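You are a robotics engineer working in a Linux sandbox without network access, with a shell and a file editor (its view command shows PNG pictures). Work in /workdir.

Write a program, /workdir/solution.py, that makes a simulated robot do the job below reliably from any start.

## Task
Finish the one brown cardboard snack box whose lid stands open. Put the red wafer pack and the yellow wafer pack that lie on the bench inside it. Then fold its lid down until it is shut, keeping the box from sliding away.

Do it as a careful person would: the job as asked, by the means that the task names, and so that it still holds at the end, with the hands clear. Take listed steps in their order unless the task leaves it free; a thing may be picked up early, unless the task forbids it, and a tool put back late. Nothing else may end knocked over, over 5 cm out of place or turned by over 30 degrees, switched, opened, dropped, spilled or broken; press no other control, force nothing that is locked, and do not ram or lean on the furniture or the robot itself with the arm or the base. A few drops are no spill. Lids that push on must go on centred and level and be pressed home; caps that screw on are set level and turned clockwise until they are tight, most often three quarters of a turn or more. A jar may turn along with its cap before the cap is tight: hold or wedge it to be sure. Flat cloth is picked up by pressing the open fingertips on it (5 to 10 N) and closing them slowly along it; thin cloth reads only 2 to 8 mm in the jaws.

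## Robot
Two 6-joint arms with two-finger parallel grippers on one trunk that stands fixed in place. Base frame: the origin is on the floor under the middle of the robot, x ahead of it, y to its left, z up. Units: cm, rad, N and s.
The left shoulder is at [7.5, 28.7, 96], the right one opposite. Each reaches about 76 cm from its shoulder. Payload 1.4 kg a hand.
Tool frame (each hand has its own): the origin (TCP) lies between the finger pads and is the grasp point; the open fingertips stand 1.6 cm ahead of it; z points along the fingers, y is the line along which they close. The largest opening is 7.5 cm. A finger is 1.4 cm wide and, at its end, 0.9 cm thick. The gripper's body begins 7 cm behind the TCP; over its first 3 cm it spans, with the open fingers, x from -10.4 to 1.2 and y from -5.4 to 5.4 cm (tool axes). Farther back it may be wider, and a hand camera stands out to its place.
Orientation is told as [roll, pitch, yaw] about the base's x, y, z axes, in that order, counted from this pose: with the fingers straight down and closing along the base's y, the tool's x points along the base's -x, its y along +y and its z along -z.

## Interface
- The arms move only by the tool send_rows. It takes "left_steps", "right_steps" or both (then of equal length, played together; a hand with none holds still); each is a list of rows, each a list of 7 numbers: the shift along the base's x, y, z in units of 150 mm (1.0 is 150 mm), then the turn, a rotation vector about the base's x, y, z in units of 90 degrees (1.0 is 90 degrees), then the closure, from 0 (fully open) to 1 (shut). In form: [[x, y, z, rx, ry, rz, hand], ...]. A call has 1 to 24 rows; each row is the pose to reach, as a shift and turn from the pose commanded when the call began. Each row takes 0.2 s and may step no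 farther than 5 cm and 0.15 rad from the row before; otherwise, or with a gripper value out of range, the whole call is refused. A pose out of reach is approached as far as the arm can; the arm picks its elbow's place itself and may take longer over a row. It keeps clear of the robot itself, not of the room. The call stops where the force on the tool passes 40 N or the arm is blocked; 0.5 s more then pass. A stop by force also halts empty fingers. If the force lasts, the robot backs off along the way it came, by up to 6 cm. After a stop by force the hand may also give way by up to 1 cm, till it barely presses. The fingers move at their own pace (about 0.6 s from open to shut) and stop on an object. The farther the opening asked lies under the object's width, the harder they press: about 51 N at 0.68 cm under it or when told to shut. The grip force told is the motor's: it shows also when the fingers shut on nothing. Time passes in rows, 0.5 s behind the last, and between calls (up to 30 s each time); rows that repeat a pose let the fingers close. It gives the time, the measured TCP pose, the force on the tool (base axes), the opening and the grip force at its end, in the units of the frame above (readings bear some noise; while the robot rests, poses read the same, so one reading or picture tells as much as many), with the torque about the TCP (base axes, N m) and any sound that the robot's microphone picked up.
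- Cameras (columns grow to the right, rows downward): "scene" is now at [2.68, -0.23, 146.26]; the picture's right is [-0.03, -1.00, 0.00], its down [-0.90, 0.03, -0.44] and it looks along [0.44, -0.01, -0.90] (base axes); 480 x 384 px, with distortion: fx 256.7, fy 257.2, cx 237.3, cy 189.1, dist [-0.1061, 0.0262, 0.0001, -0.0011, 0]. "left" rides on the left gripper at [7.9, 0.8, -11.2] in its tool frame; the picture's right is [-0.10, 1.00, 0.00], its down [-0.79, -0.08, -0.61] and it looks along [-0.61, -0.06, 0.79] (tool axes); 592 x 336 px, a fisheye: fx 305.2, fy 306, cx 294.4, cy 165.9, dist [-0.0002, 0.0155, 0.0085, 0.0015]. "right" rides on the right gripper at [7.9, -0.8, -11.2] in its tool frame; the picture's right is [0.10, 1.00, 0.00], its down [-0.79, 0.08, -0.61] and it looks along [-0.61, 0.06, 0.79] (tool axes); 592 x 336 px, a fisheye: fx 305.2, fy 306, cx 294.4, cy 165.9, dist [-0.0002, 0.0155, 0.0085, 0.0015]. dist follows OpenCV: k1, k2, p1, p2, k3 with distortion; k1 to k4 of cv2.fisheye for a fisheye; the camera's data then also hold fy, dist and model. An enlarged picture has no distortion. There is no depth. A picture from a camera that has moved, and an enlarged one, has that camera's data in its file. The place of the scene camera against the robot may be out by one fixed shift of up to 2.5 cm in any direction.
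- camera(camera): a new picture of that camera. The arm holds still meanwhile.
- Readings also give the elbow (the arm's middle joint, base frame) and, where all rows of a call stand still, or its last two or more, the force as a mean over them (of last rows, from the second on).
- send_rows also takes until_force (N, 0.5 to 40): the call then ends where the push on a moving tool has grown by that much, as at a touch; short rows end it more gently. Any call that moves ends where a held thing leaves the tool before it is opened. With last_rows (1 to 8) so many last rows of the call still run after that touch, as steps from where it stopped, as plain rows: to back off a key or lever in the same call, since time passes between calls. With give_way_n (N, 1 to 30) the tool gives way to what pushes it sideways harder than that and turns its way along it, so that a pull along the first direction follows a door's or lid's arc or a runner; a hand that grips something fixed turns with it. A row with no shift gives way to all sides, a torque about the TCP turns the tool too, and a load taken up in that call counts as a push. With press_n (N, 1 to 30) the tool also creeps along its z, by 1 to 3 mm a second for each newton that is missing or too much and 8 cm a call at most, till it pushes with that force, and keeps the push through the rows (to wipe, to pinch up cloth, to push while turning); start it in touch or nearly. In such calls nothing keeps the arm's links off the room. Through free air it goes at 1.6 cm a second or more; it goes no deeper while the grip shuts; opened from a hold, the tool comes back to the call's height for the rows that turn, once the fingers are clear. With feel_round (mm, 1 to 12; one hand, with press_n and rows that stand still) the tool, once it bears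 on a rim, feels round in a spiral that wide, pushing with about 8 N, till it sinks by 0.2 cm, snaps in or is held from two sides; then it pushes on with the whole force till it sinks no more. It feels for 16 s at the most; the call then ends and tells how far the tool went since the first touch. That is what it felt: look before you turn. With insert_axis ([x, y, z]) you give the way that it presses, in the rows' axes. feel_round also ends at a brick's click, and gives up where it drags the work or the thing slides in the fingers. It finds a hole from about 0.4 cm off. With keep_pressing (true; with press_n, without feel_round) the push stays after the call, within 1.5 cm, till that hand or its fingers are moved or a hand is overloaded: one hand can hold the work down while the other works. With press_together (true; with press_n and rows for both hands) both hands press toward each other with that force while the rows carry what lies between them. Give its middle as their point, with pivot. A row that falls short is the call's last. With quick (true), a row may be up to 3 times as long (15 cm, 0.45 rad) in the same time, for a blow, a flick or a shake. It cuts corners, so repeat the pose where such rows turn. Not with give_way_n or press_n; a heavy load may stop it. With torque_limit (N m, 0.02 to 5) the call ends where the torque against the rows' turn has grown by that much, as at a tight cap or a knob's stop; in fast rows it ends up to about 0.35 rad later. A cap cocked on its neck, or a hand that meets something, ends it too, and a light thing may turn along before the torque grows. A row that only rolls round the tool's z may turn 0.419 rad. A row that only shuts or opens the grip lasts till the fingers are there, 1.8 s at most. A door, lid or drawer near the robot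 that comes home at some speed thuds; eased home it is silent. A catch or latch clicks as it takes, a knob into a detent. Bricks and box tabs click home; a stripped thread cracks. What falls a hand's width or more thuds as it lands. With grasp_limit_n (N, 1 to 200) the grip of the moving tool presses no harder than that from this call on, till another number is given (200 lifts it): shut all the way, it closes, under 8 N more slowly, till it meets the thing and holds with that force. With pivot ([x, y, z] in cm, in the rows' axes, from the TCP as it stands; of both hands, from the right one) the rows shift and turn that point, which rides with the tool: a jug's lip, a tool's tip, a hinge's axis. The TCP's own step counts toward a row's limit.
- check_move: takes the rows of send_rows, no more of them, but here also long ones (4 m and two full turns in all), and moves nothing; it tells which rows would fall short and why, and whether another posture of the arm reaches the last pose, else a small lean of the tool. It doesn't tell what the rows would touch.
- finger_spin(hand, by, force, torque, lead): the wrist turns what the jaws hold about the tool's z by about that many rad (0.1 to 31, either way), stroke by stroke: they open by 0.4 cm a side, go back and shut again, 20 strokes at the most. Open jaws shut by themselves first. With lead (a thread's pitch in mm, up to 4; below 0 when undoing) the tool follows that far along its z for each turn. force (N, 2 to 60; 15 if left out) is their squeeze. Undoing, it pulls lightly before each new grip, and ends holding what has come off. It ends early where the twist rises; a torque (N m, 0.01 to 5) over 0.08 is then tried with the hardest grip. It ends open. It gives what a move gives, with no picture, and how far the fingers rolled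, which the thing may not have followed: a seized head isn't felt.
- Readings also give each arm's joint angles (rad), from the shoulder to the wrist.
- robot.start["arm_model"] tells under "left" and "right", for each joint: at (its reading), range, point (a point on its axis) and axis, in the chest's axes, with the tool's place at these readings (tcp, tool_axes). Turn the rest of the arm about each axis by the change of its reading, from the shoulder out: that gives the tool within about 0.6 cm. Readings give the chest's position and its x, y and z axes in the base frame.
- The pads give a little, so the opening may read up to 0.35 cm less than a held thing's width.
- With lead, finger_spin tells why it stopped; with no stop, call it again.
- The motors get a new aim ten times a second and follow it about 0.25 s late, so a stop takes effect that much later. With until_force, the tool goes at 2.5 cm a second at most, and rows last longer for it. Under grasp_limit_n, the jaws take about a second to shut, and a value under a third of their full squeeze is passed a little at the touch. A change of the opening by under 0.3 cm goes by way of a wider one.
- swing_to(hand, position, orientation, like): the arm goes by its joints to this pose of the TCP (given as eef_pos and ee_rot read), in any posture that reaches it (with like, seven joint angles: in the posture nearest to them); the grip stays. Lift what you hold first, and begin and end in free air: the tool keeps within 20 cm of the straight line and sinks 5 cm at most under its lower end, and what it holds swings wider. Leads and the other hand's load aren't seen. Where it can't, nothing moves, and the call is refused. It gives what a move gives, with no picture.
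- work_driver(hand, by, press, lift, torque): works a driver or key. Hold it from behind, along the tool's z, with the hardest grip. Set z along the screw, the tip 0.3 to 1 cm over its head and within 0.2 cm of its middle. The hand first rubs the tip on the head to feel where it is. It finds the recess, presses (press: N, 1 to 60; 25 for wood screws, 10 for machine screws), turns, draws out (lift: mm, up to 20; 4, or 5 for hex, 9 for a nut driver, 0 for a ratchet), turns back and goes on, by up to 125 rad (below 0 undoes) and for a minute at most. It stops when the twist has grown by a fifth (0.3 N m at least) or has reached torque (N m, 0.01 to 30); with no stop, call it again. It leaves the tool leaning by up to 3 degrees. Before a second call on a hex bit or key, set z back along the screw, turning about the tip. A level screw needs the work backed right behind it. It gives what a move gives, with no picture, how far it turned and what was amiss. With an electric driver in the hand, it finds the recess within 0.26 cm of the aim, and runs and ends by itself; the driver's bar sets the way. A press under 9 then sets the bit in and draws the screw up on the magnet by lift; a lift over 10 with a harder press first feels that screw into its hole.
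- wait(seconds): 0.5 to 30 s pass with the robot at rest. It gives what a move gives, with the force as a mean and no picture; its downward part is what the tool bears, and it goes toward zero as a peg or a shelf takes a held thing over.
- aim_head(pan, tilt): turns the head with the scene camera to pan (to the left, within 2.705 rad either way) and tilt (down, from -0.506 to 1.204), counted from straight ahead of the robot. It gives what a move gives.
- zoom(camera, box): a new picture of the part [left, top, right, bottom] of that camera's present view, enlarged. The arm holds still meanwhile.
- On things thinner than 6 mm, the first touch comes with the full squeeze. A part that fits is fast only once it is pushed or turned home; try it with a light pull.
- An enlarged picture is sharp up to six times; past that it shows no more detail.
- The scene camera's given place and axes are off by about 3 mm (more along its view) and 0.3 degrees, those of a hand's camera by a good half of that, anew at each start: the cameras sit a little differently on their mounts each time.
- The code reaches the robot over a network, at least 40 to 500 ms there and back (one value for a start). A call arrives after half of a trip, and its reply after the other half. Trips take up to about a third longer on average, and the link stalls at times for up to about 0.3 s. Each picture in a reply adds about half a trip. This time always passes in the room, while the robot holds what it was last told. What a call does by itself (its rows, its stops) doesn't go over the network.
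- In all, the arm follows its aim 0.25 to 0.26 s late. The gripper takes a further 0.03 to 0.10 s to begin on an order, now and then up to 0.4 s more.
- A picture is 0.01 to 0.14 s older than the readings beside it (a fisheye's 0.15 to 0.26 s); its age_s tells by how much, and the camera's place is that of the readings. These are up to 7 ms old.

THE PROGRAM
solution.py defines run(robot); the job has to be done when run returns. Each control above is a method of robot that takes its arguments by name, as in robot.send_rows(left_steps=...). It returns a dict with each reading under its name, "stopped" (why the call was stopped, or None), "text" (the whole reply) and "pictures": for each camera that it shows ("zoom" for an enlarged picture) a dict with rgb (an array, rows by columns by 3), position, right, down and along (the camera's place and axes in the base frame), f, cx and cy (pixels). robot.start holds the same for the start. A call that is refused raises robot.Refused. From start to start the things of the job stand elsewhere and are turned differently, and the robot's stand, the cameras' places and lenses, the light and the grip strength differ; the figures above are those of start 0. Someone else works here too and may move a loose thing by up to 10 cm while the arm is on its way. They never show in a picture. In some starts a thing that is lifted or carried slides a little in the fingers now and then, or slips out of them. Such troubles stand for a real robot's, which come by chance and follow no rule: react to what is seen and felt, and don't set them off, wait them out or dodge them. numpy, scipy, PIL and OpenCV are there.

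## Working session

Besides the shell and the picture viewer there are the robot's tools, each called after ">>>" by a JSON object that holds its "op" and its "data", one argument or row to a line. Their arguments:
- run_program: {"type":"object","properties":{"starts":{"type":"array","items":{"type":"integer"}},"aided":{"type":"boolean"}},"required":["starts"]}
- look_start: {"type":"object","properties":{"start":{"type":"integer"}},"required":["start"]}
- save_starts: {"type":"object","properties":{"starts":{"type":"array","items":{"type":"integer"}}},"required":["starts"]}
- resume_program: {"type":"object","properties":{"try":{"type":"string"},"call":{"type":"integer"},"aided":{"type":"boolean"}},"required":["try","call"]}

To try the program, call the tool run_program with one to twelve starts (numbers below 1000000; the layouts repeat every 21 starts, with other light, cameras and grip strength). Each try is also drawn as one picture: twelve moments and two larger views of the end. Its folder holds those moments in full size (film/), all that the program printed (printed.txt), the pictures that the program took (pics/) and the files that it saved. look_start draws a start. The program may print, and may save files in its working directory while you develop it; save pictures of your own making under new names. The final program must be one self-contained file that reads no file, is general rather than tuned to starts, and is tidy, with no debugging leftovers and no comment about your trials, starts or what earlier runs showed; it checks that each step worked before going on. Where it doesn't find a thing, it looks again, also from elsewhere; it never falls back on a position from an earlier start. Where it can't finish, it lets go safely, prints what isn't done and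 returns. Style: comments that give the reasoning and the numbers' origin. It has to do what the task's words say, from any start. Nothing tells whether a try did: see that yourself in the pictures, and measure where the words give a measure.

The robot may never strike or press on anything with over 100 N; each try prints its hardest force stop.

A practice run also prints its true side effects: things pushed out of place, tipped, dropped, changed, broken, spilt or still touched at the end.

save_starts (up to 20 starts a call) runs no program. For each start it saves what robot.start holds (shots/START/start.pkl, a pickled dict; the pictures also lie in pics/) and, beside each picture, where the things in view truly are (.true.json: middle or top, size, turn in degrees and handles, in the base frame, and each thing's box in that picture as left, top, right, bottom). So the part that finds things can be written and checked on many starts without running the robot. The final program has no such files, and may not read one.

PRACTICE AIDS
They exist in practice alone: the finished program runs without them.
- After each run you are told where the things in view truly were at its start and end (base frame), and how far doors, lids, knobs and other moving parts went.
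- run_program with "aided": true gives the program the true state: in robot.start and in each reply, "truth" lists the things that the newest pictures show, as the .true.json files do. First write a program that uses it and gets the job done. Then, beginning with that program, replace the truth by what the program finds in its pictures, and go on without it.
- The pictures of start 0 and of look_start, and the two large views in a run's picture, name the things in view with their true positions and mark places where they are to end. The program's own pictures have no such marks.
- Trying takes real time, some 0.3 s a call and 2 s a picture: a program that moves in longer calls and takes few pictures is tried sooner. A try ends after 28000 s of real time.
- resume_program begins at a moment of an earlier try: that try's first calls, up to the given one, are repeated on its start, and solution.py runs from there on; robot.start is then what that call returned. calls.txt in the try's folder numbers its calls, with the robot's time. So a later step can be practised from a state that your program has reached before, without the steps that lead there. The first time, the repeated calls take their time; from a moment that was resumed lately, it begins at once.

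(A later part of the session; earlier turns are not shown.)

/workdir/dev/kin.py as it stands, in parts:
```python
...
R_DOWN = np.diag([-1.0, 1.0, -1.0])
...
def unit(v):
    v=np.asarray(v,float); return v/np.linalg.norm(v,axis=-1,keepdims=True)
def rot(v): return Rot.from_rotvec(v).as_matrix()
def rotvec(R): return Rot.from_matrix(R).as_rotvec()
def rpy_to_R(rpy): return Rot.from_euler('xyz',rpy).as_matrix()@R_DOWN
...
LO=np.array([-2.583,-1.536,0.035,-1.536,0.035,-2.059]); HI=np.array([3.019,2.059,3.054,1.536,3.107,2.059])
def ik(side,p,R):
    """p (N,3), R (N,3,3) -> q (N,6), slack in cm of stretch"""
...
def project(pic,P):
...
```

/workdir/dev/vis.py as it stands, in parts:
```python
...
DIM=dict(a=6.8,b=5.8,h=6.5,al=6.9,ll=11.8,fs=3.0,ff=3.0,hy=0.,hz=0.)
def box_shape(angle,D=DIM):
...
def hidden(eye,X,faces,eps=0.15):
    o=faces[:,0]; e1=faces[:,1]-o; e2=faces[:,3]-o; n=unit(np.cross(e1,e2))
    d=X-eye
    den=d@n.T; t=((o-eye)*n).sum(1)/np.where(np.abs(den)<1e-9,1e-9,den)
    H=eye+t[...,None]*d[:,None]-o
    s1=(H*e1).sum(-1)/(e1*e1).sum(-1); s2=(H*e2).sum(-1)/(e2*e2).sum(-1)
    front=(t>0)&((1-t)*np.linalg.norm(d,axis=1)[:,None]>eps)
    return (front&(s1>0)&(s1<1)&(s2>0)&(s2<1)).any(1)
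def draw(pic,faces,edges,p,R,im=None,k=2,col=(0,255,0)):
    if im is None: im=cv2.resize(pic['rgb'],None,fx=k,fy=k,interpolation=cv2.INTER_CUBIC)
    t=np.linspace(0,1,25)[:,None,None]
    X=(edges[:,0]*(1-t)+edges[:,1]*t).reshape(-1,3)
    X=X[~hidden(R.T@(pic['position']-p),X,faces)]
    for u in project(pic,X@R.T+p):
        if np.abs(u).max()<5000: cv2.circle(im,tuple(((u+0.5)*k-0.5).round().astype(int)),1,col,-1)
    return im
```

View /workdir/pics/a.png

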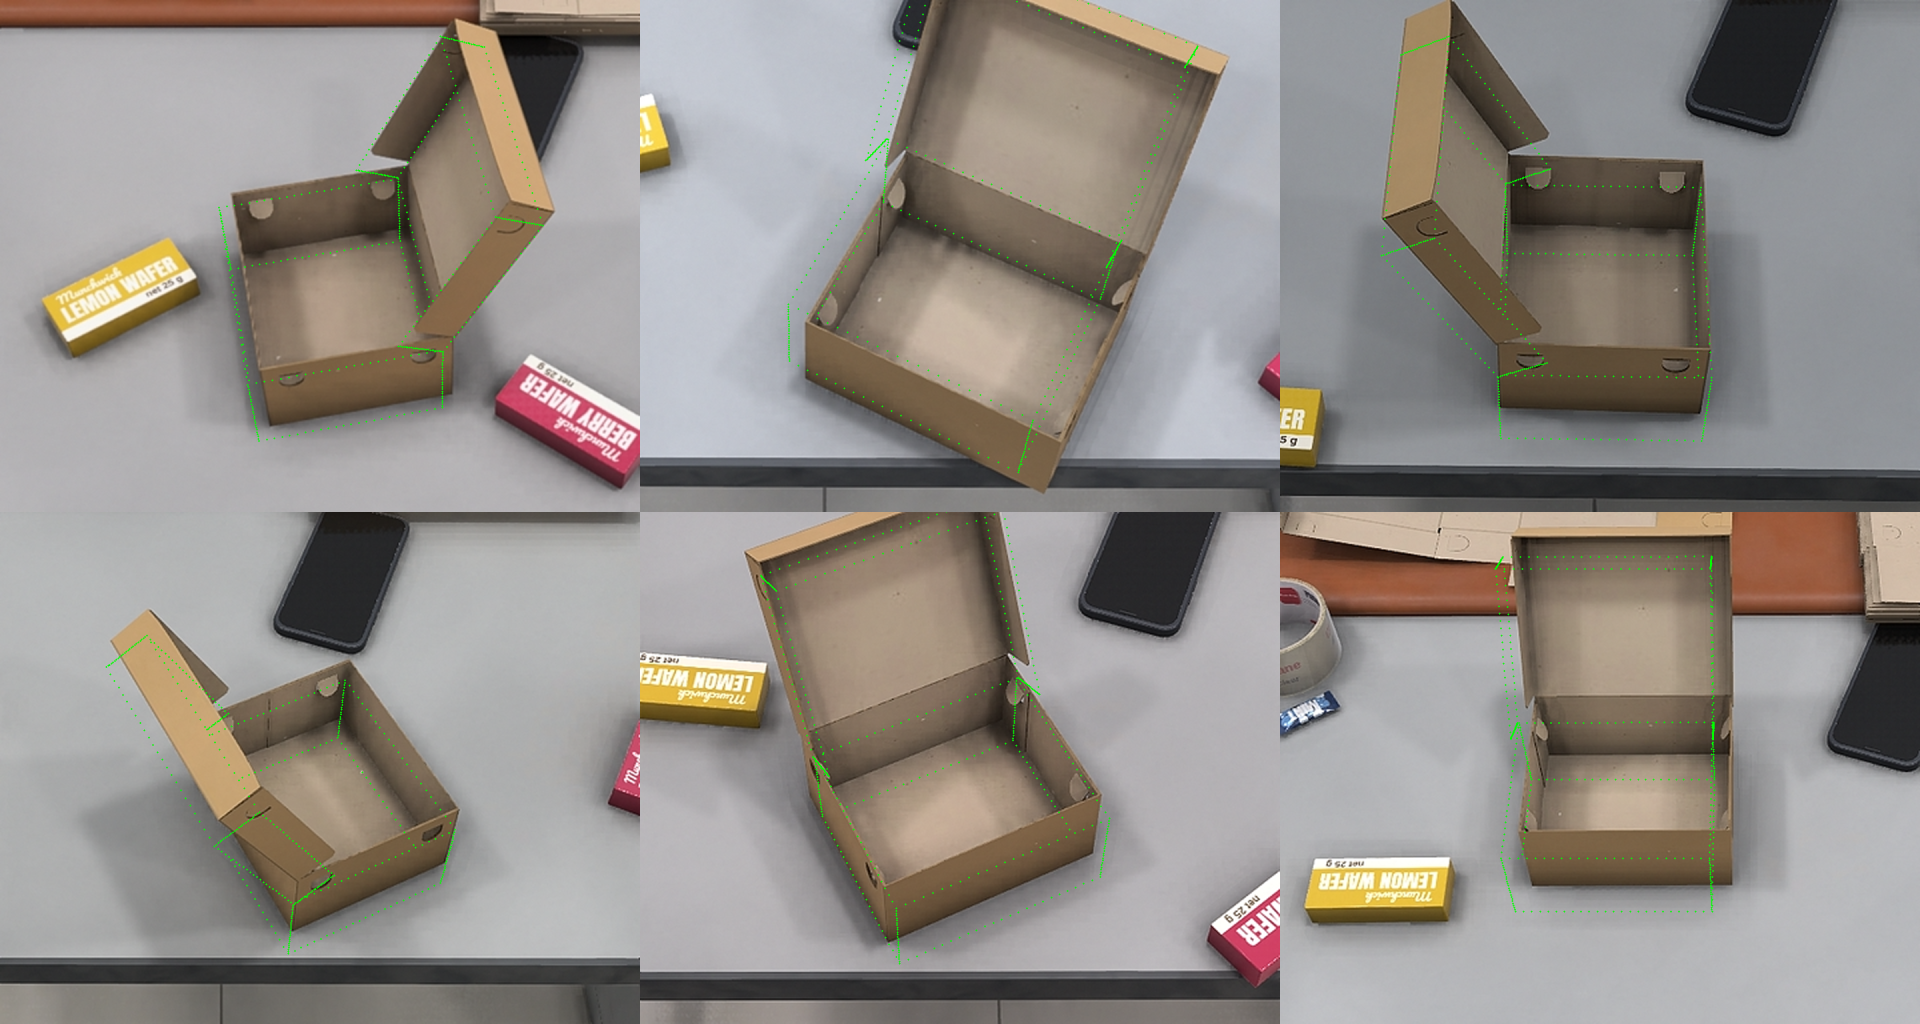

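```bash
cd /workdir/dev; cat >> vis.py <<'E'

class View:
    def __init__(s,pic,blocked=None):
        s.pic=pic; s.eye=np.asarray(pic['position'],float)
        L=np.log(cv2.GaussianBlur(pic['rgb'].astype(np.float32),(0,0),0.9)+12.0)
        s.lab=np.dstack([L.mean(2),1.5*(L[...,0]-L[...,1]),1.5*(L[...,1]-L[...,2])])
        s.h,s.w=L.shape[:2]
        s.blocked=blocked
    def usable(s,u):
        ok=(u[:,0]>3)&(u[:,0]<s.w-4)&(u[:,1]>3)&(u[:,1]<s.h-4)
        return ok
    def sample(s,u):
        m=u.reshape(1,-1,2).astype(np.float32)
        out=[cv2.remap(s.lab,m[:,i:i+30000],None,cv2.INTER_LINEAR,borderMode=cv2.BORDER_REPLICATE)[0] for i in range(0,m.shape[1],30000)]
        return np.concatenate(out).reshape(u.shape[:-1]+(3,))
def edge_points(edges,step=0.5):
    X,T=[],[]
    for a,b in edges:
        n=max(2,int(np.linalg.norm(b-a)/step)); t=(np.arange(n)+0.5)/n
        X.append(a+t[:,None]*(b-a)); T.append(np.tile(unit(b-a),(n,1)))
    return np.concatenate(X),np.concatenate(T)
def visible(view,faces,X,T,p,R):
    Xw=X@R.T+p
    ahead=unit(Xw-view.eye)@view.pic['along']>0.3
    u=project(view.pic,Xw); t=project(view.pic,Xw+0.05*T@R.T)-u
    ok=ahead&view.usable(u)&~hidden(R.T@(view.eye-p),X,faces)
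    if view.blocked is not None: ok&=~view.blocked(Xw,u)
    t=unit(t+1e-12)
    return ok,u,np.c_[-t[:,1],t[:,0]]
def probe(view,u,n,reach):
    k=np.arange(-reach-1.5,reach+1.6,0.5); t=np.c_[n[:,1],-n[:,0]]
    prof=view.sample(u[:,None,None]+k[None,:,None,None]*n[:,None,None]+np.array([-3,-1.5,0,1.5,3])[None,None,:,None]*t[:,None,None])
    g=prof[:,2:]-prof[:,:-2]
    mean=g.mean(2)
    st=np.maximum(np.linalg.norm(mean,axis=-1)-0.5*np.linalg.norm(g-mean[:,:,None],axis=-1).mean(2),0)
    k=k[1:-1]
    peak=(st[:,1:-1]>=st[:,2:])&(st[:,1:-1]>st[:,:-2])
    sub=0.25*(st[:,2:]-st[:,:-2])/np.maximum(2*st[:,1:-1]-st[:,2:]-st[:,:-2],1e-6)
    s=st[:,1:-1]; s=s/(s+0.025)*peak
    off=k[1:-1]+np.clip(sub,-.25,.25)
    i=(s*np.exp(-0.5*(off/reach)**2)).argmax(1); r=np.arange(len(u))
    return off[r,i],s[r,i]
def fit(view,faces,edges,p,R,sig,reaches=(10,7,5,3,3,2,2),prior=None,step=0.5):
    X,T=edge_points(edges,step); c=X.mean(0)
    p0,R0=prior or (p,R); W0=np.diag(1/np.asarray(sig,float)**2)
    for reach in reaches:
        ok,u,n=visible(view,faces,X,T,p,R)
        if ok.sum()<12: return dict(p=p,R=R,score=0,n=0,support=0)
        u,n=u[ok],n[ok]; Xw=X[ok]@R.T+p; cw=R@c+p
        off,st=probe(view,u,n,reach)
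        Jt=np.stack([((project(view.pic,Xw+0.01*e)-u)*n).sum(1)/0.01 for e in np.eye(3)],1)
        J=np.c_[Jt,np.cross(Xw-cw,Jt)]
        x0=np.r_[cw-(R0@c+p0),rotvec(R@R0.T)]
        d=np.zeros(6)
        for it in range(4):
            w=st**2/(1+((off-J@d)/(0.35*reach))**2)**2
            A=(J*w[:,None]).T@J/(0.5*reach)**2
            d=np.linalg.solve(A+W0,(J*w[:,None]).T@off/(0.5*reach)**2-W0@x0)
        Q=rot(d[3:]); p=cw+d[:3]-Q@R@c; R=Q@R
    res=off-J@d
    good=st*np.exp(-0.5*(res/1.0)**2)
    return dict(p=p,R=R,score=good.mean(),n=len(u),support=good.sum(),res=res,st=st,idx=np.where(ok)[0],u=u+off[:,None]*n,nrm=n,info=A)
def shift_search(view,faces,edges,p,R,span,keep=4,step=0.7):
    X,T=edge_points(edges,step)
    ok,u,n=visible(view,faces,X,T,p,R)
    if ok.sum()<12: return []
    u,n=u[ok],n[ok]; Xw=X[ok]@R.T+p
    if not hasattr(view,'maps'):
        gx=cv2.Sobel(view.lab,-1,1,0)/8; gy=cv2.Sobel(view.lab,-1,0,1)/8
        maps=[]
        for a in np.arange(8)*np.pi/8:
            g=np.linalg.norm(gx*np.cos(a)+gy*np.sin(a),axis=2)-np.linalg.norm(gy*np.cos(a)-gx*np.sin(a),axis=2)
            g=np.maximum(g,0); g=(g/(g+0.025)).astype(np.float32)
            maps.append(cv2.GaussianBlur(cv2.dilate(g,np.ones((3,3))),(0,0),2.0))
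        view.maps=np.array(maps)
    b=np.round(np.arctan2(n[:,1],n[:,0])/(np.pi/8)).astype(int)%8
    ray=unit(Xw.mean(0)-view.eye); e1=unit(np.cross(ray,view.pic['down'])); e2=np.cross(ray,e1)
    dist=np.linalg.norm(Xw.mean(0)-view.eye); cell=3.0*dist/view.pic['f']
    g=np.arange(-span,span+cell/2,cell)
    D=g[:,None,None]*e1+g[None,:,None]*e2
    U=project(view.pic,Xw[None,None]+D[:,:,None]).round().astype(int)
    inside=(U[...,0]>=0)&(U[...,0]<view.w)&(U[...,1]>=0)&(U[...,1]<view.h)
    S=(view.maps[b,U[...,1].clip(0,view.h-1),U[...,0].clip(0,view.w-1)]*inside).mean(-1).astype(np.float32)
    peaks=np.argwhere(S>=cv2.dilate(S,np.ones((5,5))))
    peaks=sorted(peaks,key=lambda ij:-S[ij[0],ij[1]])[:keep]
    return [p+D[i,j] for i,j in peaks]
E
cat > t2.py <<'E'
from vis import *
import pickle,time
from scipy.optimize import least_squares
np.set_printoptions(precision=2,suppress=True)
SS=(1,2,3,5,6,9,12,14,16,17,18,19)
D=dict(DIM); keys=list(D)
obs=[]
for s in SS:
    T,out=pickle.load(open(f'../runs/007_start{s}/data.pkl','rb'))
    box=[t for t in T if t['name']=='snack box' and 'top' in t][0]
    p=np.array(box['top'])-[0,0,.1]; R=rot(Z*np.radians(box['yaw']))
    v=View(out[2][1]); f,e=box_shape(np.radians(117.4))
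    t=time.time()
    rs=[fit(v,f,e,q,R,[3,3,3,.005,.005,.05]) for q in shift_search(v,f,e,p,R,3.5)]
    r=max(rs,key=lambda r:r['score']); print(s,r['p']-p,np.degrees(rotvec(r['R']@R.T)),[round(x['score'],2) for x in rs],time.time()-t)
    obs.append([v,r['p'],r['R'],p,R,s])
for it in range(3):
    f,e=box_shape(np.radians(117.4),D)
    rs=[fit(o[0],f,e,o[1],o[2],[3,3,3,.005,.005,.05],reaches=(4,3,3),prior=(o[3],o[4])) for o in obs]
    cnt=[max(2,int(np.linalg.norm(b-a)/0.5)) for a,b in e]
    def pts(D):
        e=box_shape(np.radians(117.4),D)[1]
        return np.concatenate([a+((np.arange(n)+.5)/n)[:,None]*(b-a) for (a,b),n in zip(e,cnt)])
    def res(x):
        D=dict(zip(keys,x)); X=pts(D); out=[]
        for i,(o,r) in enumerate(zip(obs,rs)):
            d=x[len(keys)+6*i:][:6]
            u=project(o[0].pic,X[r['idx']]@(rot(d[3:])@r['R']).T+r['p']+d[:3])
            out.append(((u-r['u'])*r['nrm']).sum(1)*r['st']); out.append((r['p']+d[:3]-o[3])/1.5); out.append(rotvec(rot(d[3:])@r['R']@o[4].T)/0.005*.3)
        out.append([(D['b']-5.8)*300])
        return np.concatenate(out)
    x=least_squares(res,np.r_[[D[k] for k in keys],np.zeros(6*len(obs))],loss='soft_l1',f_scale=.5).x
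    D=dict(zip(keys,x)); print({k:round(float(v),2) for k,v in D.items()})
    for i,(o,r) in enumerate(zip(obs,rs)):
        d=x[len(keys)+6*i:][:6]; o[1]=r['p']+d[:3]; o[2]=rot(d[3:])@r['R']
ims=[]
for o,r in zip(obs,rs):
    print(o[5],o[1]-o[3],np.degrees(rotvec(o[2]@o[4].T)),r['score'])
    ims.append(draw(o[0].pic,*box_shape(np.radians(117.4),D),o[1],o[2]))
cv2.imwrite('../pics/a.png',np.hstack([ims[0],ims[7]])[...,::-1])
E
python3 t2.py
```

```text
1 [ 0.7  -0.64  0.53] [ 0.19 -0.11 -0.  ] [np.float64(0.69), np.float64(0.33), np.float64(0.3), np.float64(0.29)] 0.5560734272003174
2 [-2.1  -0.86  1.95] [0.12 0.46 0.25] [np.float64(0.61), np.float64(0.33), np.float64(0.38), np.float64(0.37)] 0.46480226516723633
3 [ 1.3  -0.05  1.06] [ 0.16 -0.21 -1.26] [np.float64(0.74), np.float64(0.37), np.float64(0.25), np.float64(0.3)] 0.40192198753356934
5 [ 1.2  -1.2   1.37] [-0.12 -0.31 -0.06] [np.float64(0.73), np.float64(0.29), np.float64(0.35), np.float64(0.23)] 0.3913266658782959
6 [ 1.04 -0.2   0.96] [ 0.23 -0.23 -0.47] [np.float64(0.68), np.float64(0.3), np.float64(0.33), np.float64(0.27)] 0.5406887531280518
9 [0.64 0.52 1.79] [ 0.27 -0.05  0.53] [np.float64(0.71)] 0.23671579360961914
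12 [1.02 1.63 1.52] [ 0.36 -0.36  0.55] [np.float64(0.73), np.float64(0.35), np.float64(0.31), np.float64(0.3)] 0.5536925792694092
14 [0.26 0.63 1.98] [-0.2   0.04  0.38] [np.float64(0.64), np.float64(0.29), np.float64(0.24), np.float64(0.16)] 0.3938918113708496
16 [-0.95  1.08  1.04] [-0.22 -0.08  0.13] [np.float64(0.74), np.float64(0.33), np.float64(0.38), np.float64(0.32)] 0.43493199348449707
17 [ 0.81 -0.98  1.74] [ 0.05 -0.38  0.41] [np.float64(0.73), np.float64(0.3), np.float64(0.33), np.float64(0.31)] 0.42789363861083984
18 [ 0.65 -1.42  2.13] [-0.28 -0.04  0.11] [np.float64(0.65), np.float64(0.39), np.float64(0.37), np.float64(0.31)] 0.54132080078125
19 [-0.6   1.58  1.41] [ 0.29  0.1  -0.04] [np.float64(0.64), np.float64(0.31), np.float64(0.31)] 0.3600578308105469
{'a': 6.86, 'b': 5.8, 'h': 6.41, 'al': 7.01, 'll': 11.71, 'fs': 2.97, 'ff': 2.97, 'hy': 0.07, 'hz': 0.17}
{'a': 6.87, 'b': 5.8, 'h': 6.41, 'al': 7.02, 'll': 11.72, 'fs': 2.96, 'ff': 2.97, 'hy': 0.07, 'hz': 0.17}
{'a': 6.87, 'b': 5.8, 'h': 6.41, 'al': 7.03, 'll': 11.72, 'fs': 2.96, 'ff': 2.97, 'hy': 0.07, 'hz': 0.17}
1 [ 0.88 -0.68  0.35] [-0.15  0.17 -0.46] 0.7367030725483548
2 [-1.8  -0.92  1.49] [0.07 0.45 0.29] 0.6358763004738976
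3 [ 1.45 -0.04  0.89] [ 0.32  0.15 -1.  ] 0.7958996786521236
5 [ 1.38 -1.2   1.12] [-0.28  0.14 -0.42] 0.7583189501535508
6 [ 1.27 -0.28  0.68] [-0.02  0.03 -0.58] 0.7233141901749653
9 [0.84 0.55 1.56] [0.06 0.31 0.27] 0.7313641116232306
12 [1.2  1.59 1.34] [0.19 0.03 0.27] 0.7859056424358934
14 [0.63 0.64 1.5 ] [0.01 0.19 0.34] 0.7075477412856598
16 [-0.8   1.11  0.8 ] [-0.25  0.37  0.41] 0.7780261739279482
17 [ 0.95 -0.93  1.62] [ 0.09 -0.09  0.38] 0.7829473938649203
18 [ 1.09 -1.36  1.64] [-0.42  0.1   0.15] 0.6964317197119306
19 [-0.24  1.54  0.93] [0.12 0.23 0.06] 0.6913300712997578
```

View /workdir/pics/a.png

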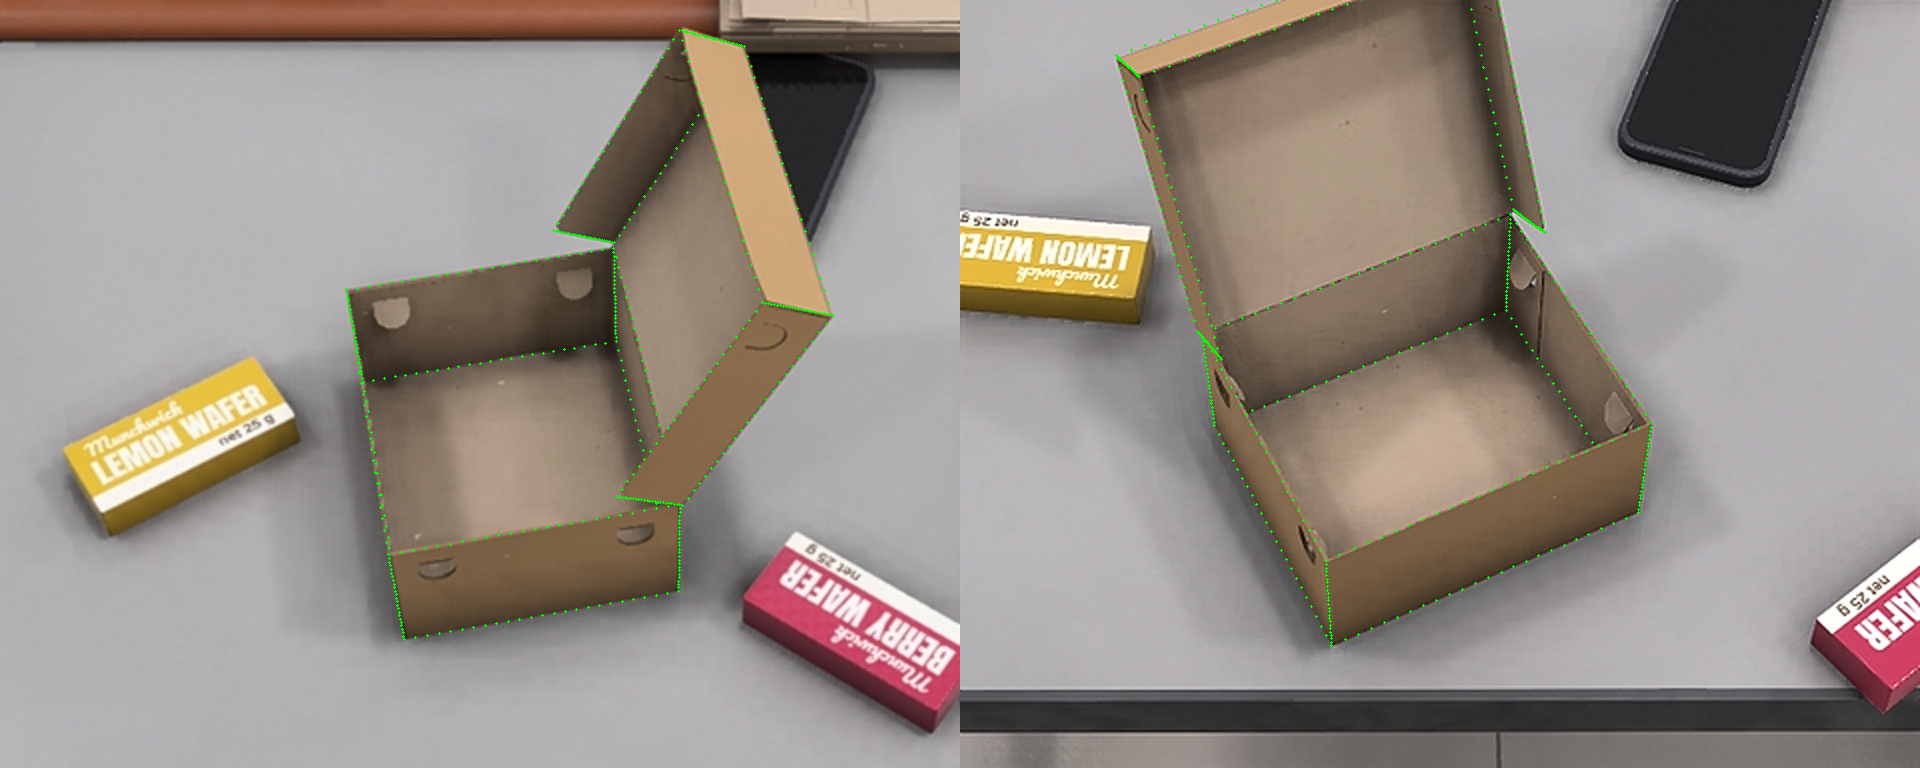

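```bash
cd /workdir/dev; sed -i "s/^DIM=.*/DIM=dict(a=6.87,b=5.8,h=6.42,al=7.02,ll=11.72,fs=2.97,ff=2.97,hy=0.07,hz=0.17)/" vis.py
cat >> vis.py <<'E'
FINGER=np.array([[1.6,-0.5,0.6,0.45],[0.2,-1.9,0.65,0.8],[-1.75,-3.7,0.7,1.35],[-3.4,-5.8,0.7,1.9],[-4.6,-7.8,0.7,2.3],[-5.9,-9.6,0.7,2.3]])
def hand_mask(pic,p,R,width,grow=4):
    m=np.zeros(pic['rgb'].shape[:2],np.uint8)
    solids=[]
    for sg in(-1,1):
        ring=[[(x,sg*(width/2+t),z) for x in (x0,x1) for t in (0,th)] for z,x0,x1,th in FINGER]
        solids+=[np.array(a+b) for a,b in zip(ring,ring[1:])]
    for y in np.arange(-5,5,2.):
        solids.append(np.array([(x,y+d,z) for x in(-9.6,0.9) for d in(0,2) for z in(-5.7,-8.5)]))
    for S in solids:
        u=project(pic,S@R.T+p)
        cv2.fillConvexPoly(m,cv2.convexHull(np.clip(u,-3000,3000).round().astype(np.int32)),1)
    return cv2.dilate(m,np.ones((2*grow+1,)*2,np.uint8))>0
def hand_view(pic,p,R,width):
    m=hand_mask(pic,p,R,width); h,w=m.shape
    return View(pic,lambda X,u:m[u[:,1].round().astype(int).clip(0,h-1),u[:,0].round().astype(int).clip(0,w-1)])
E
cat > t3.py <<'E'
from vis import *
import pickle,time
np.set_printoptions(precision=2,suppress=True,linewidth=200)
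SS=(1,2,3,5,6,9,12,14,16,17,18,19)
f,e=box_shape(np.radians(117.4)); ims=[]; ERR={}
for s in SS:
    T,out=pickle.load(open(f'../runs/007_start{s}/data.pkl','rb'))
    box=[t for t in T if t['name']=='snack box' and 'top' in t][0]
    p=np.array(box['top'])-[0,0,.1]; R=rot(Z*np.radians(box['yaw']))
    for o in out[5:]:
        pic,side,(hp,hR),q=o[1:]
        v=hand_view(pic,hp,hR,7.5)
        rs=[fit(v,f,e,x,R,[3,3,3,.07,.07,.07],reaches=(16,12,10,7,5,3,3,2,2)) for x in shift_search(v,f,e,p,R,4)]
        if not rs: continue
        r=max(rs,key=lambda r:r['score'])
        Q=R@r['R'].T; tp=Q@(hp-r['p'])+p
        if r['score']>0.5 and r['n']>100:
            ERR.setdefault((s,side),[]).append((tp,Q@hR,hp,hR,q))
            dq=np.degrees(ik(side,tp,Q@hR)[0]-ik(side,hp,hR)[0])
            if s in(1,2,9,14): print(s,o[0][-1],side[0],r['n'],round(r['score'],2),'dp',tp-hp,'tool',hR.T@(tp-hp),'rot(tool)',np.degrees(hR.T@rotvec(Q)),'dq',dq)
        if s in(14,) and side=='left':
            im=draw(pic,f,e,r['p'],r['R'],k=1); m=hand_mask(pic,hp,hR,7.5,0); im[cv2.Canny(m.astype(np.uint8)*255,1,1)>0]=(255,0,0)
            ims.append(cv2.copyMakeBorder(im,0,592-len(im),0,0,0))
cv2.imwrite('../pics/a.png',np.hstack(ims[:3])[...,::-1])
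pickle.dump(ERR,open('err.pkl','wb'))
E
python3 t3.py
```

```text
1 x l 324 0.71 dp [-0.11  0.67 -0.46] tool [0.51 0.57 0.31] rot(tool) [1.07 0.44 3.32] dq [-0.76 -1.02  2.77 -1.24 -1.29 -4.06]
1 z l 385 0.68 dp [-0.14  0.5  -0.48] tool [0.47 0.4  0.34] rot(tool) [0.79 0.62 3.15] dq [-0.46 -0.6   2.06 -0.79 -0.91 -3.6 ]
1 x l 229 0.72 dp [-0.16  0.29 -0.38] tool [0.14 0.42 0.25] rot(tool) [-0.19  1.5   3.91] dq [-0.25  2.1  -3.39  2.56 -0.91 -4.19]
1 x l 261 0.65 dp [-0.    0.8  -0.74] tool [0.93 0.1  0.57] rot(tool) [ 0.96 -1.04  2.71] dq [-1.11 -2.72  6.62 -4.   -1.82 -3.74]
1 x r 143 0.73 dp [-0.51  0.05 -0.04] tool [ 0.34  0.34 -0.19] rot(tool) [-0.66 -3.7   0.42] dq [ 0.16 -5.37 10.42 -8.76 -0.52  0.59]
1 z r 311 0.65 dp [-0.45  0.28  0.4 ] tool [-0.06  0.49 -0.43] rot(tool) [-0.23 -2.42  0.13] dq [ 0.5  -3.39  5.69 -4.73  0.09  0.55]
1 x r 175 0.72 dp [-0.71  0.61  0.58] tool [ 0.5   0.79 -0.58] rot(tool) [-1.24 -2.07 -0.18] dq [ 1.16 -3.83  6.7  -5.25  1.27  0.75]
1 x r 105 0.61 dp [-0.53  0.08  0.4 ] tool [-0.23  0.29 -0.55] rot(tool) [ 1.23 -2.    0.58] dq [ 0.27 -3.82  7.01 -5.49 -0.25  0.71]
2 x l 316 0.71 dp [ 0.35  2.12 -0.81] tool [1.37 1.76 0.53] rot(tool) [-1.98  5.57  1.3 ] dq [-1.3   4.06 -5.21  6.68  1.88 -2.55]
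2 z l 335 0.72 dp [ 0.43  2.03 -0.68] tool [1.23 1.76 0.42] rot(tool) [-1.9   4.79  1.33] dq [-1.34  3.26 -4.12  5.61  1.78 -2.62]
2 x l 287 0.7 dp [ 0.1   1.81 -1.36] tool [0.19 2.11 0.81] rot(tool) [-4.16  2.47  2.18] dq [-1.    2.72 -2.84  4.71  1.25 -3.17]
2 x l 309 0.7 dp [ 0.64  1.98 -1.06] tool [2.22 0.41 0.59] rot(tool) [2.07 4.98 1.27] dq [-1.4   3.3  -4.09  5.81  1.46 -2.52]
2 x r 344 0.73 dp [-0.54  0.05 -0.09] tool [0.44 0.32 0.08] rot(tool) [0.53 0.05 2.09] dq [ 0.45 -1.12  1.9  -0.72  0.54  2.54]
2 z r 346 0.73 dp [-0.55  0.12 -0.18] tool [0.41 0.38 0.17] rot(tool) [0.72 0.12 2.21] dq [ 0.6  -0.99  1.92 -0.8   0.72  2.81]
2 x r 269 0.67 dp [-0.37  0.28 -0.21] tool [0.43 0.17 0.22] rot(tool) [ 0.72 -0.82  1.76] dq [ 0.81 -1.12  2.26 -1.24  1.08  2.57]
2 x r 259 0.65 dp [-0.49 -0.23 -0.09] tool [0.34 0.42 0.1 ] rot(tool) [0.16 0.85 2.29] dq [ 0.18 -0.71  1.62 -0.36  0.66  2.47]
9 x l 280 0.69 dp [-0.14  1.18 -0.62] tool [0.8  1.04 0.24] rot(tool) [ 0.63  1.86 -1.07] dq [-1.58  0.5   0.01  1.39 -1.38 -0.37]
9 z l 390 0.67 dp [-0.35  0.57 -0.49] tool [0.71 0.41 0.16] rot(tool) [-0.7   2.25 -1.48] dq [-0.39  1.15 -1.5   2.6   0.5   1.12]
9 x l 225 0.65 dp [-0.33  0.4  -0.57] tool [0.31 0.67 0.21] rot(tool) [-1.4   1.36 -0.96] dq [-0.33  0.87 -1.03  2.11 -0.08  0.6 ]
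9 x l 261 0.65 dp [-0.68  0.97 -0.9 ] tool [ 1.39 -0.48  0.21] rot(tool) [-0.13  1.71 -2.1 ] dq [-0.4  -1.53  4.3  -1.58  1.01  1.81]
9 x r 161 0.73 dp [-0.28 -0.29 -0.17] tool [ 0.41 -0.08 -0.13] rot(tool) [1.26 0.54 0.93] dq [ 0.23 -0.87  1.68 -0.27  1.41  1.11]
9 z r 343 0.65 dp [ 0.02 -0.38 -0.21] tool [ 0.29 -0.33  0.03] rot(tool) [0.78 0.94 0.79] dq [-0.19  0.67 -1.2   1.47  0.66  0.65]
9 x r 158 0.64 dp [-0.1  -0.06 -0.5 ] tool [ 0.33 -0.32  0.22] rot(tool) [ 0.99 -0.01  0.43] dq [0.2  0.16 0.37 0.13 0.89 0.52]
9 x r 152 0.65 dp [ 0.15 -0.23 -0.39] tool [0.4  0.02 0.24] rot(tool) [-0.59  1.48  0.81] dq [-0.17  1.7  -3.25  3.03  0.43  0.78]
14 x l 315 0.71 dp [-0.04  0.44 -0.44] tool [0.4  0.34 0.33] rot(tool) [-0.8   0.87  0.09] dq [-0.13 -0.01  0.93 -0.05  0.77 -0.21]
14 z l 381 0.66 dp [-0.12  0.35 -0.45] tool [0.42 0.23 0.33] rot(tool) [-0.98  0.91  0.1 ] dq [ 0.07 -0.04  1.   -0.05  1.   -0.02]
14 x l 254 0.66 dp [ 0.09 -0.   -0.71] tool [0.14 0.22 0.67] rot(tool) [-2.28  0.01 -0.25] dq [ 0.5   2.02 -2.55  2.06  1.9   0.66]
14 x l 221 0.71 dp [-0.13  0.43 -0.62] tool [ 0.63 -0.21  0.38] rot(tool) [ 0.28  1.11 -0.06] dq [-0.14  0.09  0.98 -0.06  0.47 -0.06]
14 x r 334 0.63 dp [-0.18 -1.07 -0.3 ] tool [ 0.79 -0.81  0.06] rot(tool) [-0.42  2.14 -0.54] dq [-1.1   0.54 -0.47  2.09 -0.69 -1.63]
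14 z r 368 0.67 dp [-0.16 -0.99 -0.38] tool [ 0.75 -0.75  0.15] rot(tool) [-0.2   2.23 -0.42] dq [-0.96  0.87 -0.85  2.24 -0.43 -1.37]
14 x r 289 0.62 dp [-0.43 -0.77 -0.55] tool [ 0.35 -0.96  0.2 ] rot(tool) [ 1.53  1.4  -1.22] dq [-0.39  0.41 -0.04  1.7   0.08 -1.63]
14 x r 307 0.63 dp [-0.23 -1.07 -0.59] tool [1.21 0.1  0.27] rot(tool) [-1.59  1.83  0.04] dq [-0.85  0.58 -0.21  2.03 -0.26 -0.68]
```

View /workdir/pics/a.png

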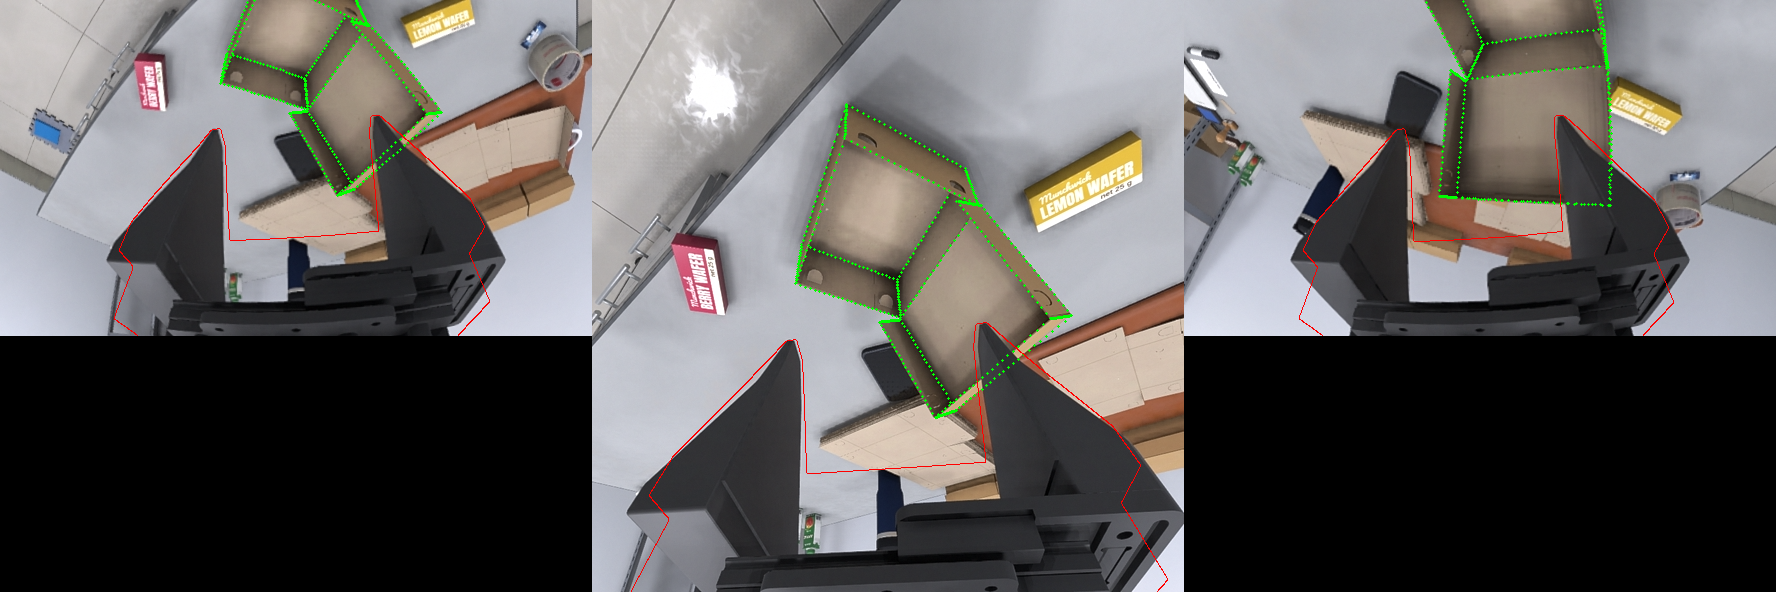

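```bash
cd /workdir/dev; cat > mv.py <<'E'
from vis import *
np.set_printoptions(precision=2,suppress=True,linewidth=200)
class Bot:
    def __init__(s,robot):
        s.robot=robot; s.r=robot.start; s.grip={'left':0,'right':0}
        s.cmd={h:s.read(h) for h in s.grip}
        s.fix={h:(np.zeros(3),np.eye(3)) for h in s.grip}
        s.f=open('log.txt','w')
    def log(s,*a): print(*a,file=s.f,flush=True)
    def read(s,h): return np.array(s.r[h+'_eef_pos']),rpy_to_R(s.r[h+'_ee_rot'])
    def pose(s,h):
        p,R=s.read(h); return p+s.fix[h][0],s.fix[h][1]@R
    def path(s,h,poses,grip=None,step=3.0,hold=0,**kw):
        if grip is not None: s.grip[h]=grip
        seq=[]; p0,R0=s.cmd[h]
        for p,R in poses:
            p=np.asarray(p)-s.fix[h][0]; R=s.fix[h][1].T@R
            d=p-p0; w=rotvec(R@R0.T)
            n=int(max(1,np.ceil(np.linalg.norm(d)/step),np.ceil(np.linalg.norm(w)/0.14)))
            seq+=[(p0+d*k/n,rot(w*k/n)@R0) for k in range(1,n+1)]; p0,R0=p,R
        seq+=[seq[-1]]*hold
        for i in range(0,len(seq),24):
            p0,R0=s.cmd[h]
            rows=[[float(v) for v in (*((p-p0)/15),*(rotvec(R@R0.T)/(np.pi/2)),s.grip[h])] for p,R in seq[i:i+24]]
            s.r=s.robot.send_rows(**{h+'_steps':rows},**kw); s.cmd[h]=seq[i:i+24][-1]
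            if s.r['stopped']: s.cmd[h]=s.read(h); break
        p1,R1=s.pose(h); p,R=poses[-1]
        extra=[l for l in s.r['text'].split('\n') if not l.startswith(('left_','right_','time','chest','head'))]
        s.log(h[0],s.r['time'],np.round(p,1),'err',p1-p,np.degrees(rotvec(R1@R.T)).round(1),'F',s.r[h+'_ft_force'],'w',s.r[h+'_width'],s.r['stopped'],extra)
        return s.r
    def move(s,h,p,R,**kw): return s.path(h,[(p,R)],**kw)
    def calib(s,h,p,R,angle=117.4):
        pic=s.robot.zoom(camera=h,box=[100,0,492,222])['pictures']['zoom']
        hp,hR=s.read(h); f,e=box_shape(np.radians(angle))
        v=hand_view(pic,hp,hR,s.r[h+'_width'])
        r=max([fit(v,f,e,x,R,[3,3,3,.07,.07,.07],reaches=(16,12,10,7,5,3,3,2,2)) for x in shift_search(v,f,e,p,R,4)],key=lambda r:r['score'])
        Q=R@r['R'].T; s.fix[h]=(Q@(hp-r['p'])+p-hp,Q); s.log('calib',r['score'],r['n'],s.fix[h][0],np.degrees(rotvec(Q)))
    def zoom_at(s,cam,pic,P,half):
        u=project(pic,P); H,W=pic['rgb'].shape[:2]
        hw=half; hh=half*H/W
        u[0]=np.clip(u[0],hw,W-hw); u[1]=np.clip(u[1],hh,H-hh)
        return s.robot.zoom(camera=cam,box=[int(u[0]-hw),int(u[1]-hh),int(u[0]+hw),int(u[1]+hh)])['pictures']['zoom']
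def best_pose(side,p,yaw=None,t0=0):
    sg=1 if side=='left' else -1
    az=np.arctan2(p[1]-30*sg,p[0]-6)
    for t in np.arange(t0,1.4,0.1):
        R=rot(Z*az)@rot([0,-t,0])@rot(Z*(yaw or 0))@R_DOWN
        q,sl=ik(side,np.array(p,float),R)
        if sl>1.5 and np.all((q>LO+.05)&(q<HI-.05)): return R
    return R
def truth(r):
    T=r['truth']; o=''
    for t in T:
        if t['name']=='snack box' and 'top' in t: o+=f"box {t['top']} {t['yaw']} "
        if t['name']=='snack box' and 'tilt' in t: o+=f"tilt {t['tilt']} "
        if t['name']=='lid': o+=f"lid {t['now']} piv {t['pivot']} "
        if t['name']=='wafer pack': o+=f"pack {t['centre']} {t['yaw']} {t['tilt']} "
    return o
E
cd ..; cat > solution.py <<'E'
import sys; sys.path.insert(0,'/workdir/dev')
from mv import *
def run(robot):
    b=Bot(robot)
    b.move('left',[22,45,100],R_DOWN); b.move('right',[22,-47,100],R_DOWN)
    robot.aim_head(pan=0,tilt=0.95)
    r=robot.camera(camera='scene'); pic=r['pictures']['scene']; T=r['truth']
    box=[t for t in T if t['name']=='snack box' and 'top' in t][0]
    c=np.array(box['top'])-[0,0,.1]; B=rot(Z*np.radians(box['yaw']))
    h='right'
    R=best_pose(h,c+B@[0,14,23],t0=0.2)
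    b.move(h,c+B@[0,14,23]-[6,0,0],R,hold=1); b.calib(h,c,B)
    arc=lambda a,r=9.5: c+B@np.array([0,5.8-r*np.cos(np.radians(a)),6.5+r*np.sin(np.radians(a))])
    tip=1.6*R[:,2]
    b.move(h,c+B@[0,15,23],R,grip=1)
    b.move(h,c+B@[0,15,14.5]-tip,R)
    for a in list(range(130,9,-10))+[5,2,0,-2,-4,-6]:
        b.move(h,arc(a)-tip,R,step=1)
        b.log(a,truth(b.r))
        if a in(90,50,20):
            b.move(h,arc(a+15)-tip,R,step=1); b.log('back',truth(b.r))
    b.move(h,arc(0)+[0,0,12],R); b.log(truth(b.r))
    b.zoom_at('scene',pic,c+[0,0,5],55)
    b.r=robot.wait(seconds=5); b.log(truth(b.r))
E
```

```text
(no output)
```

>>> {"op": "run_program", "data": {
  "starts": [7],
  "aided": true
}}

```text
start 7: the program ran to its end; ended at 47 s after 33 calls; force stops 0; side effects: none; picture: runs/008_start7/film.png
truly, at the start (base frame, cm): wafer pack middle [48.5, -31.5, 72.0], turned -21.0 degrees; snack box top [43.3, -7.7, 71.1], turned -171.0 degrees; wafer pack middle [48.1, 18.1, 72.0], turned -19.0 degrees; lid middle [44.7, -16.0, 83.8], turned to 117.3 degrees (shut 0.0, open 115.0); snack box middle [43.3, -7.7, 74.2], turned -171.0 degrees
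truly, at the end (base frame, cm): wafer pack middle [48.5, -31.5, 72.0], turned -21.0 degrees; snack box top [43.2, -6.4, 71.1], turned -170.0 degrees; wafer pack middle [48.1, 18.1, 72.0], turned -19.0 degrees; lid middle [43.0, -5.4, 77.0], turned to 0.8 degrees (shut 0.0, open 115.0); snack box middle [43.2, -6.4, 74.2], turned -170.0 degrees; mobile phone middle [70.3, -15.0, 71.5], turned -20.0 degrees; left front corner flap tab middle [78.4, -18.4, 74.1], turned to -0.0 degrees (shut 0.0, open 60.0); left front corner flap middle [80.0, -16.8, 74.2], turned to 3.6 degrees (shut 0.0, open 90.0); left front corner flap middle [80.2, -16.3, 74.0], turned to 1.1 degrees (shut 0.0, open 90.0)
truly, parts that move: lid turns from 0 (shut) to 115 (open) degrees: 117.3 at the start, -0 to 119.4 on the way, 0.8 at the end; left front corner flap tab turns from 0 (shut) to 60 (open) degrees: -0 at the start, -0 to -0 on the way, -0 at the end; front wall turns from 0 (shut) to 90 (open) degrees: 0 at the start, 0 to 0 on the way, 0 at the end; left front corner flap turns from 0 (shut) to 90 (open) degrees: 3.6 at the start, 3.6 to 3.6 on the way, 3.6 at the end; front wall turns from 0 (shut) to 90 (open) degrees: 0 at the start, 0 to 0 on the way, 0 at the end; left front corner flap turns from 0 (shut) to 90 (open) degrees: 1.1 at the start, 1.1 to 1.1 on the way, 1.1 at the end; right front corner flap turns from 0 (shut) to 90 (open) degrees: 0 at the start, 0 to 0 on the way, 0 at the end; left side wall front tab turns from 0 (shut) to 60 (open) degrees: -0 at the start, -0 to -0 on the way, -0 at the end
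```

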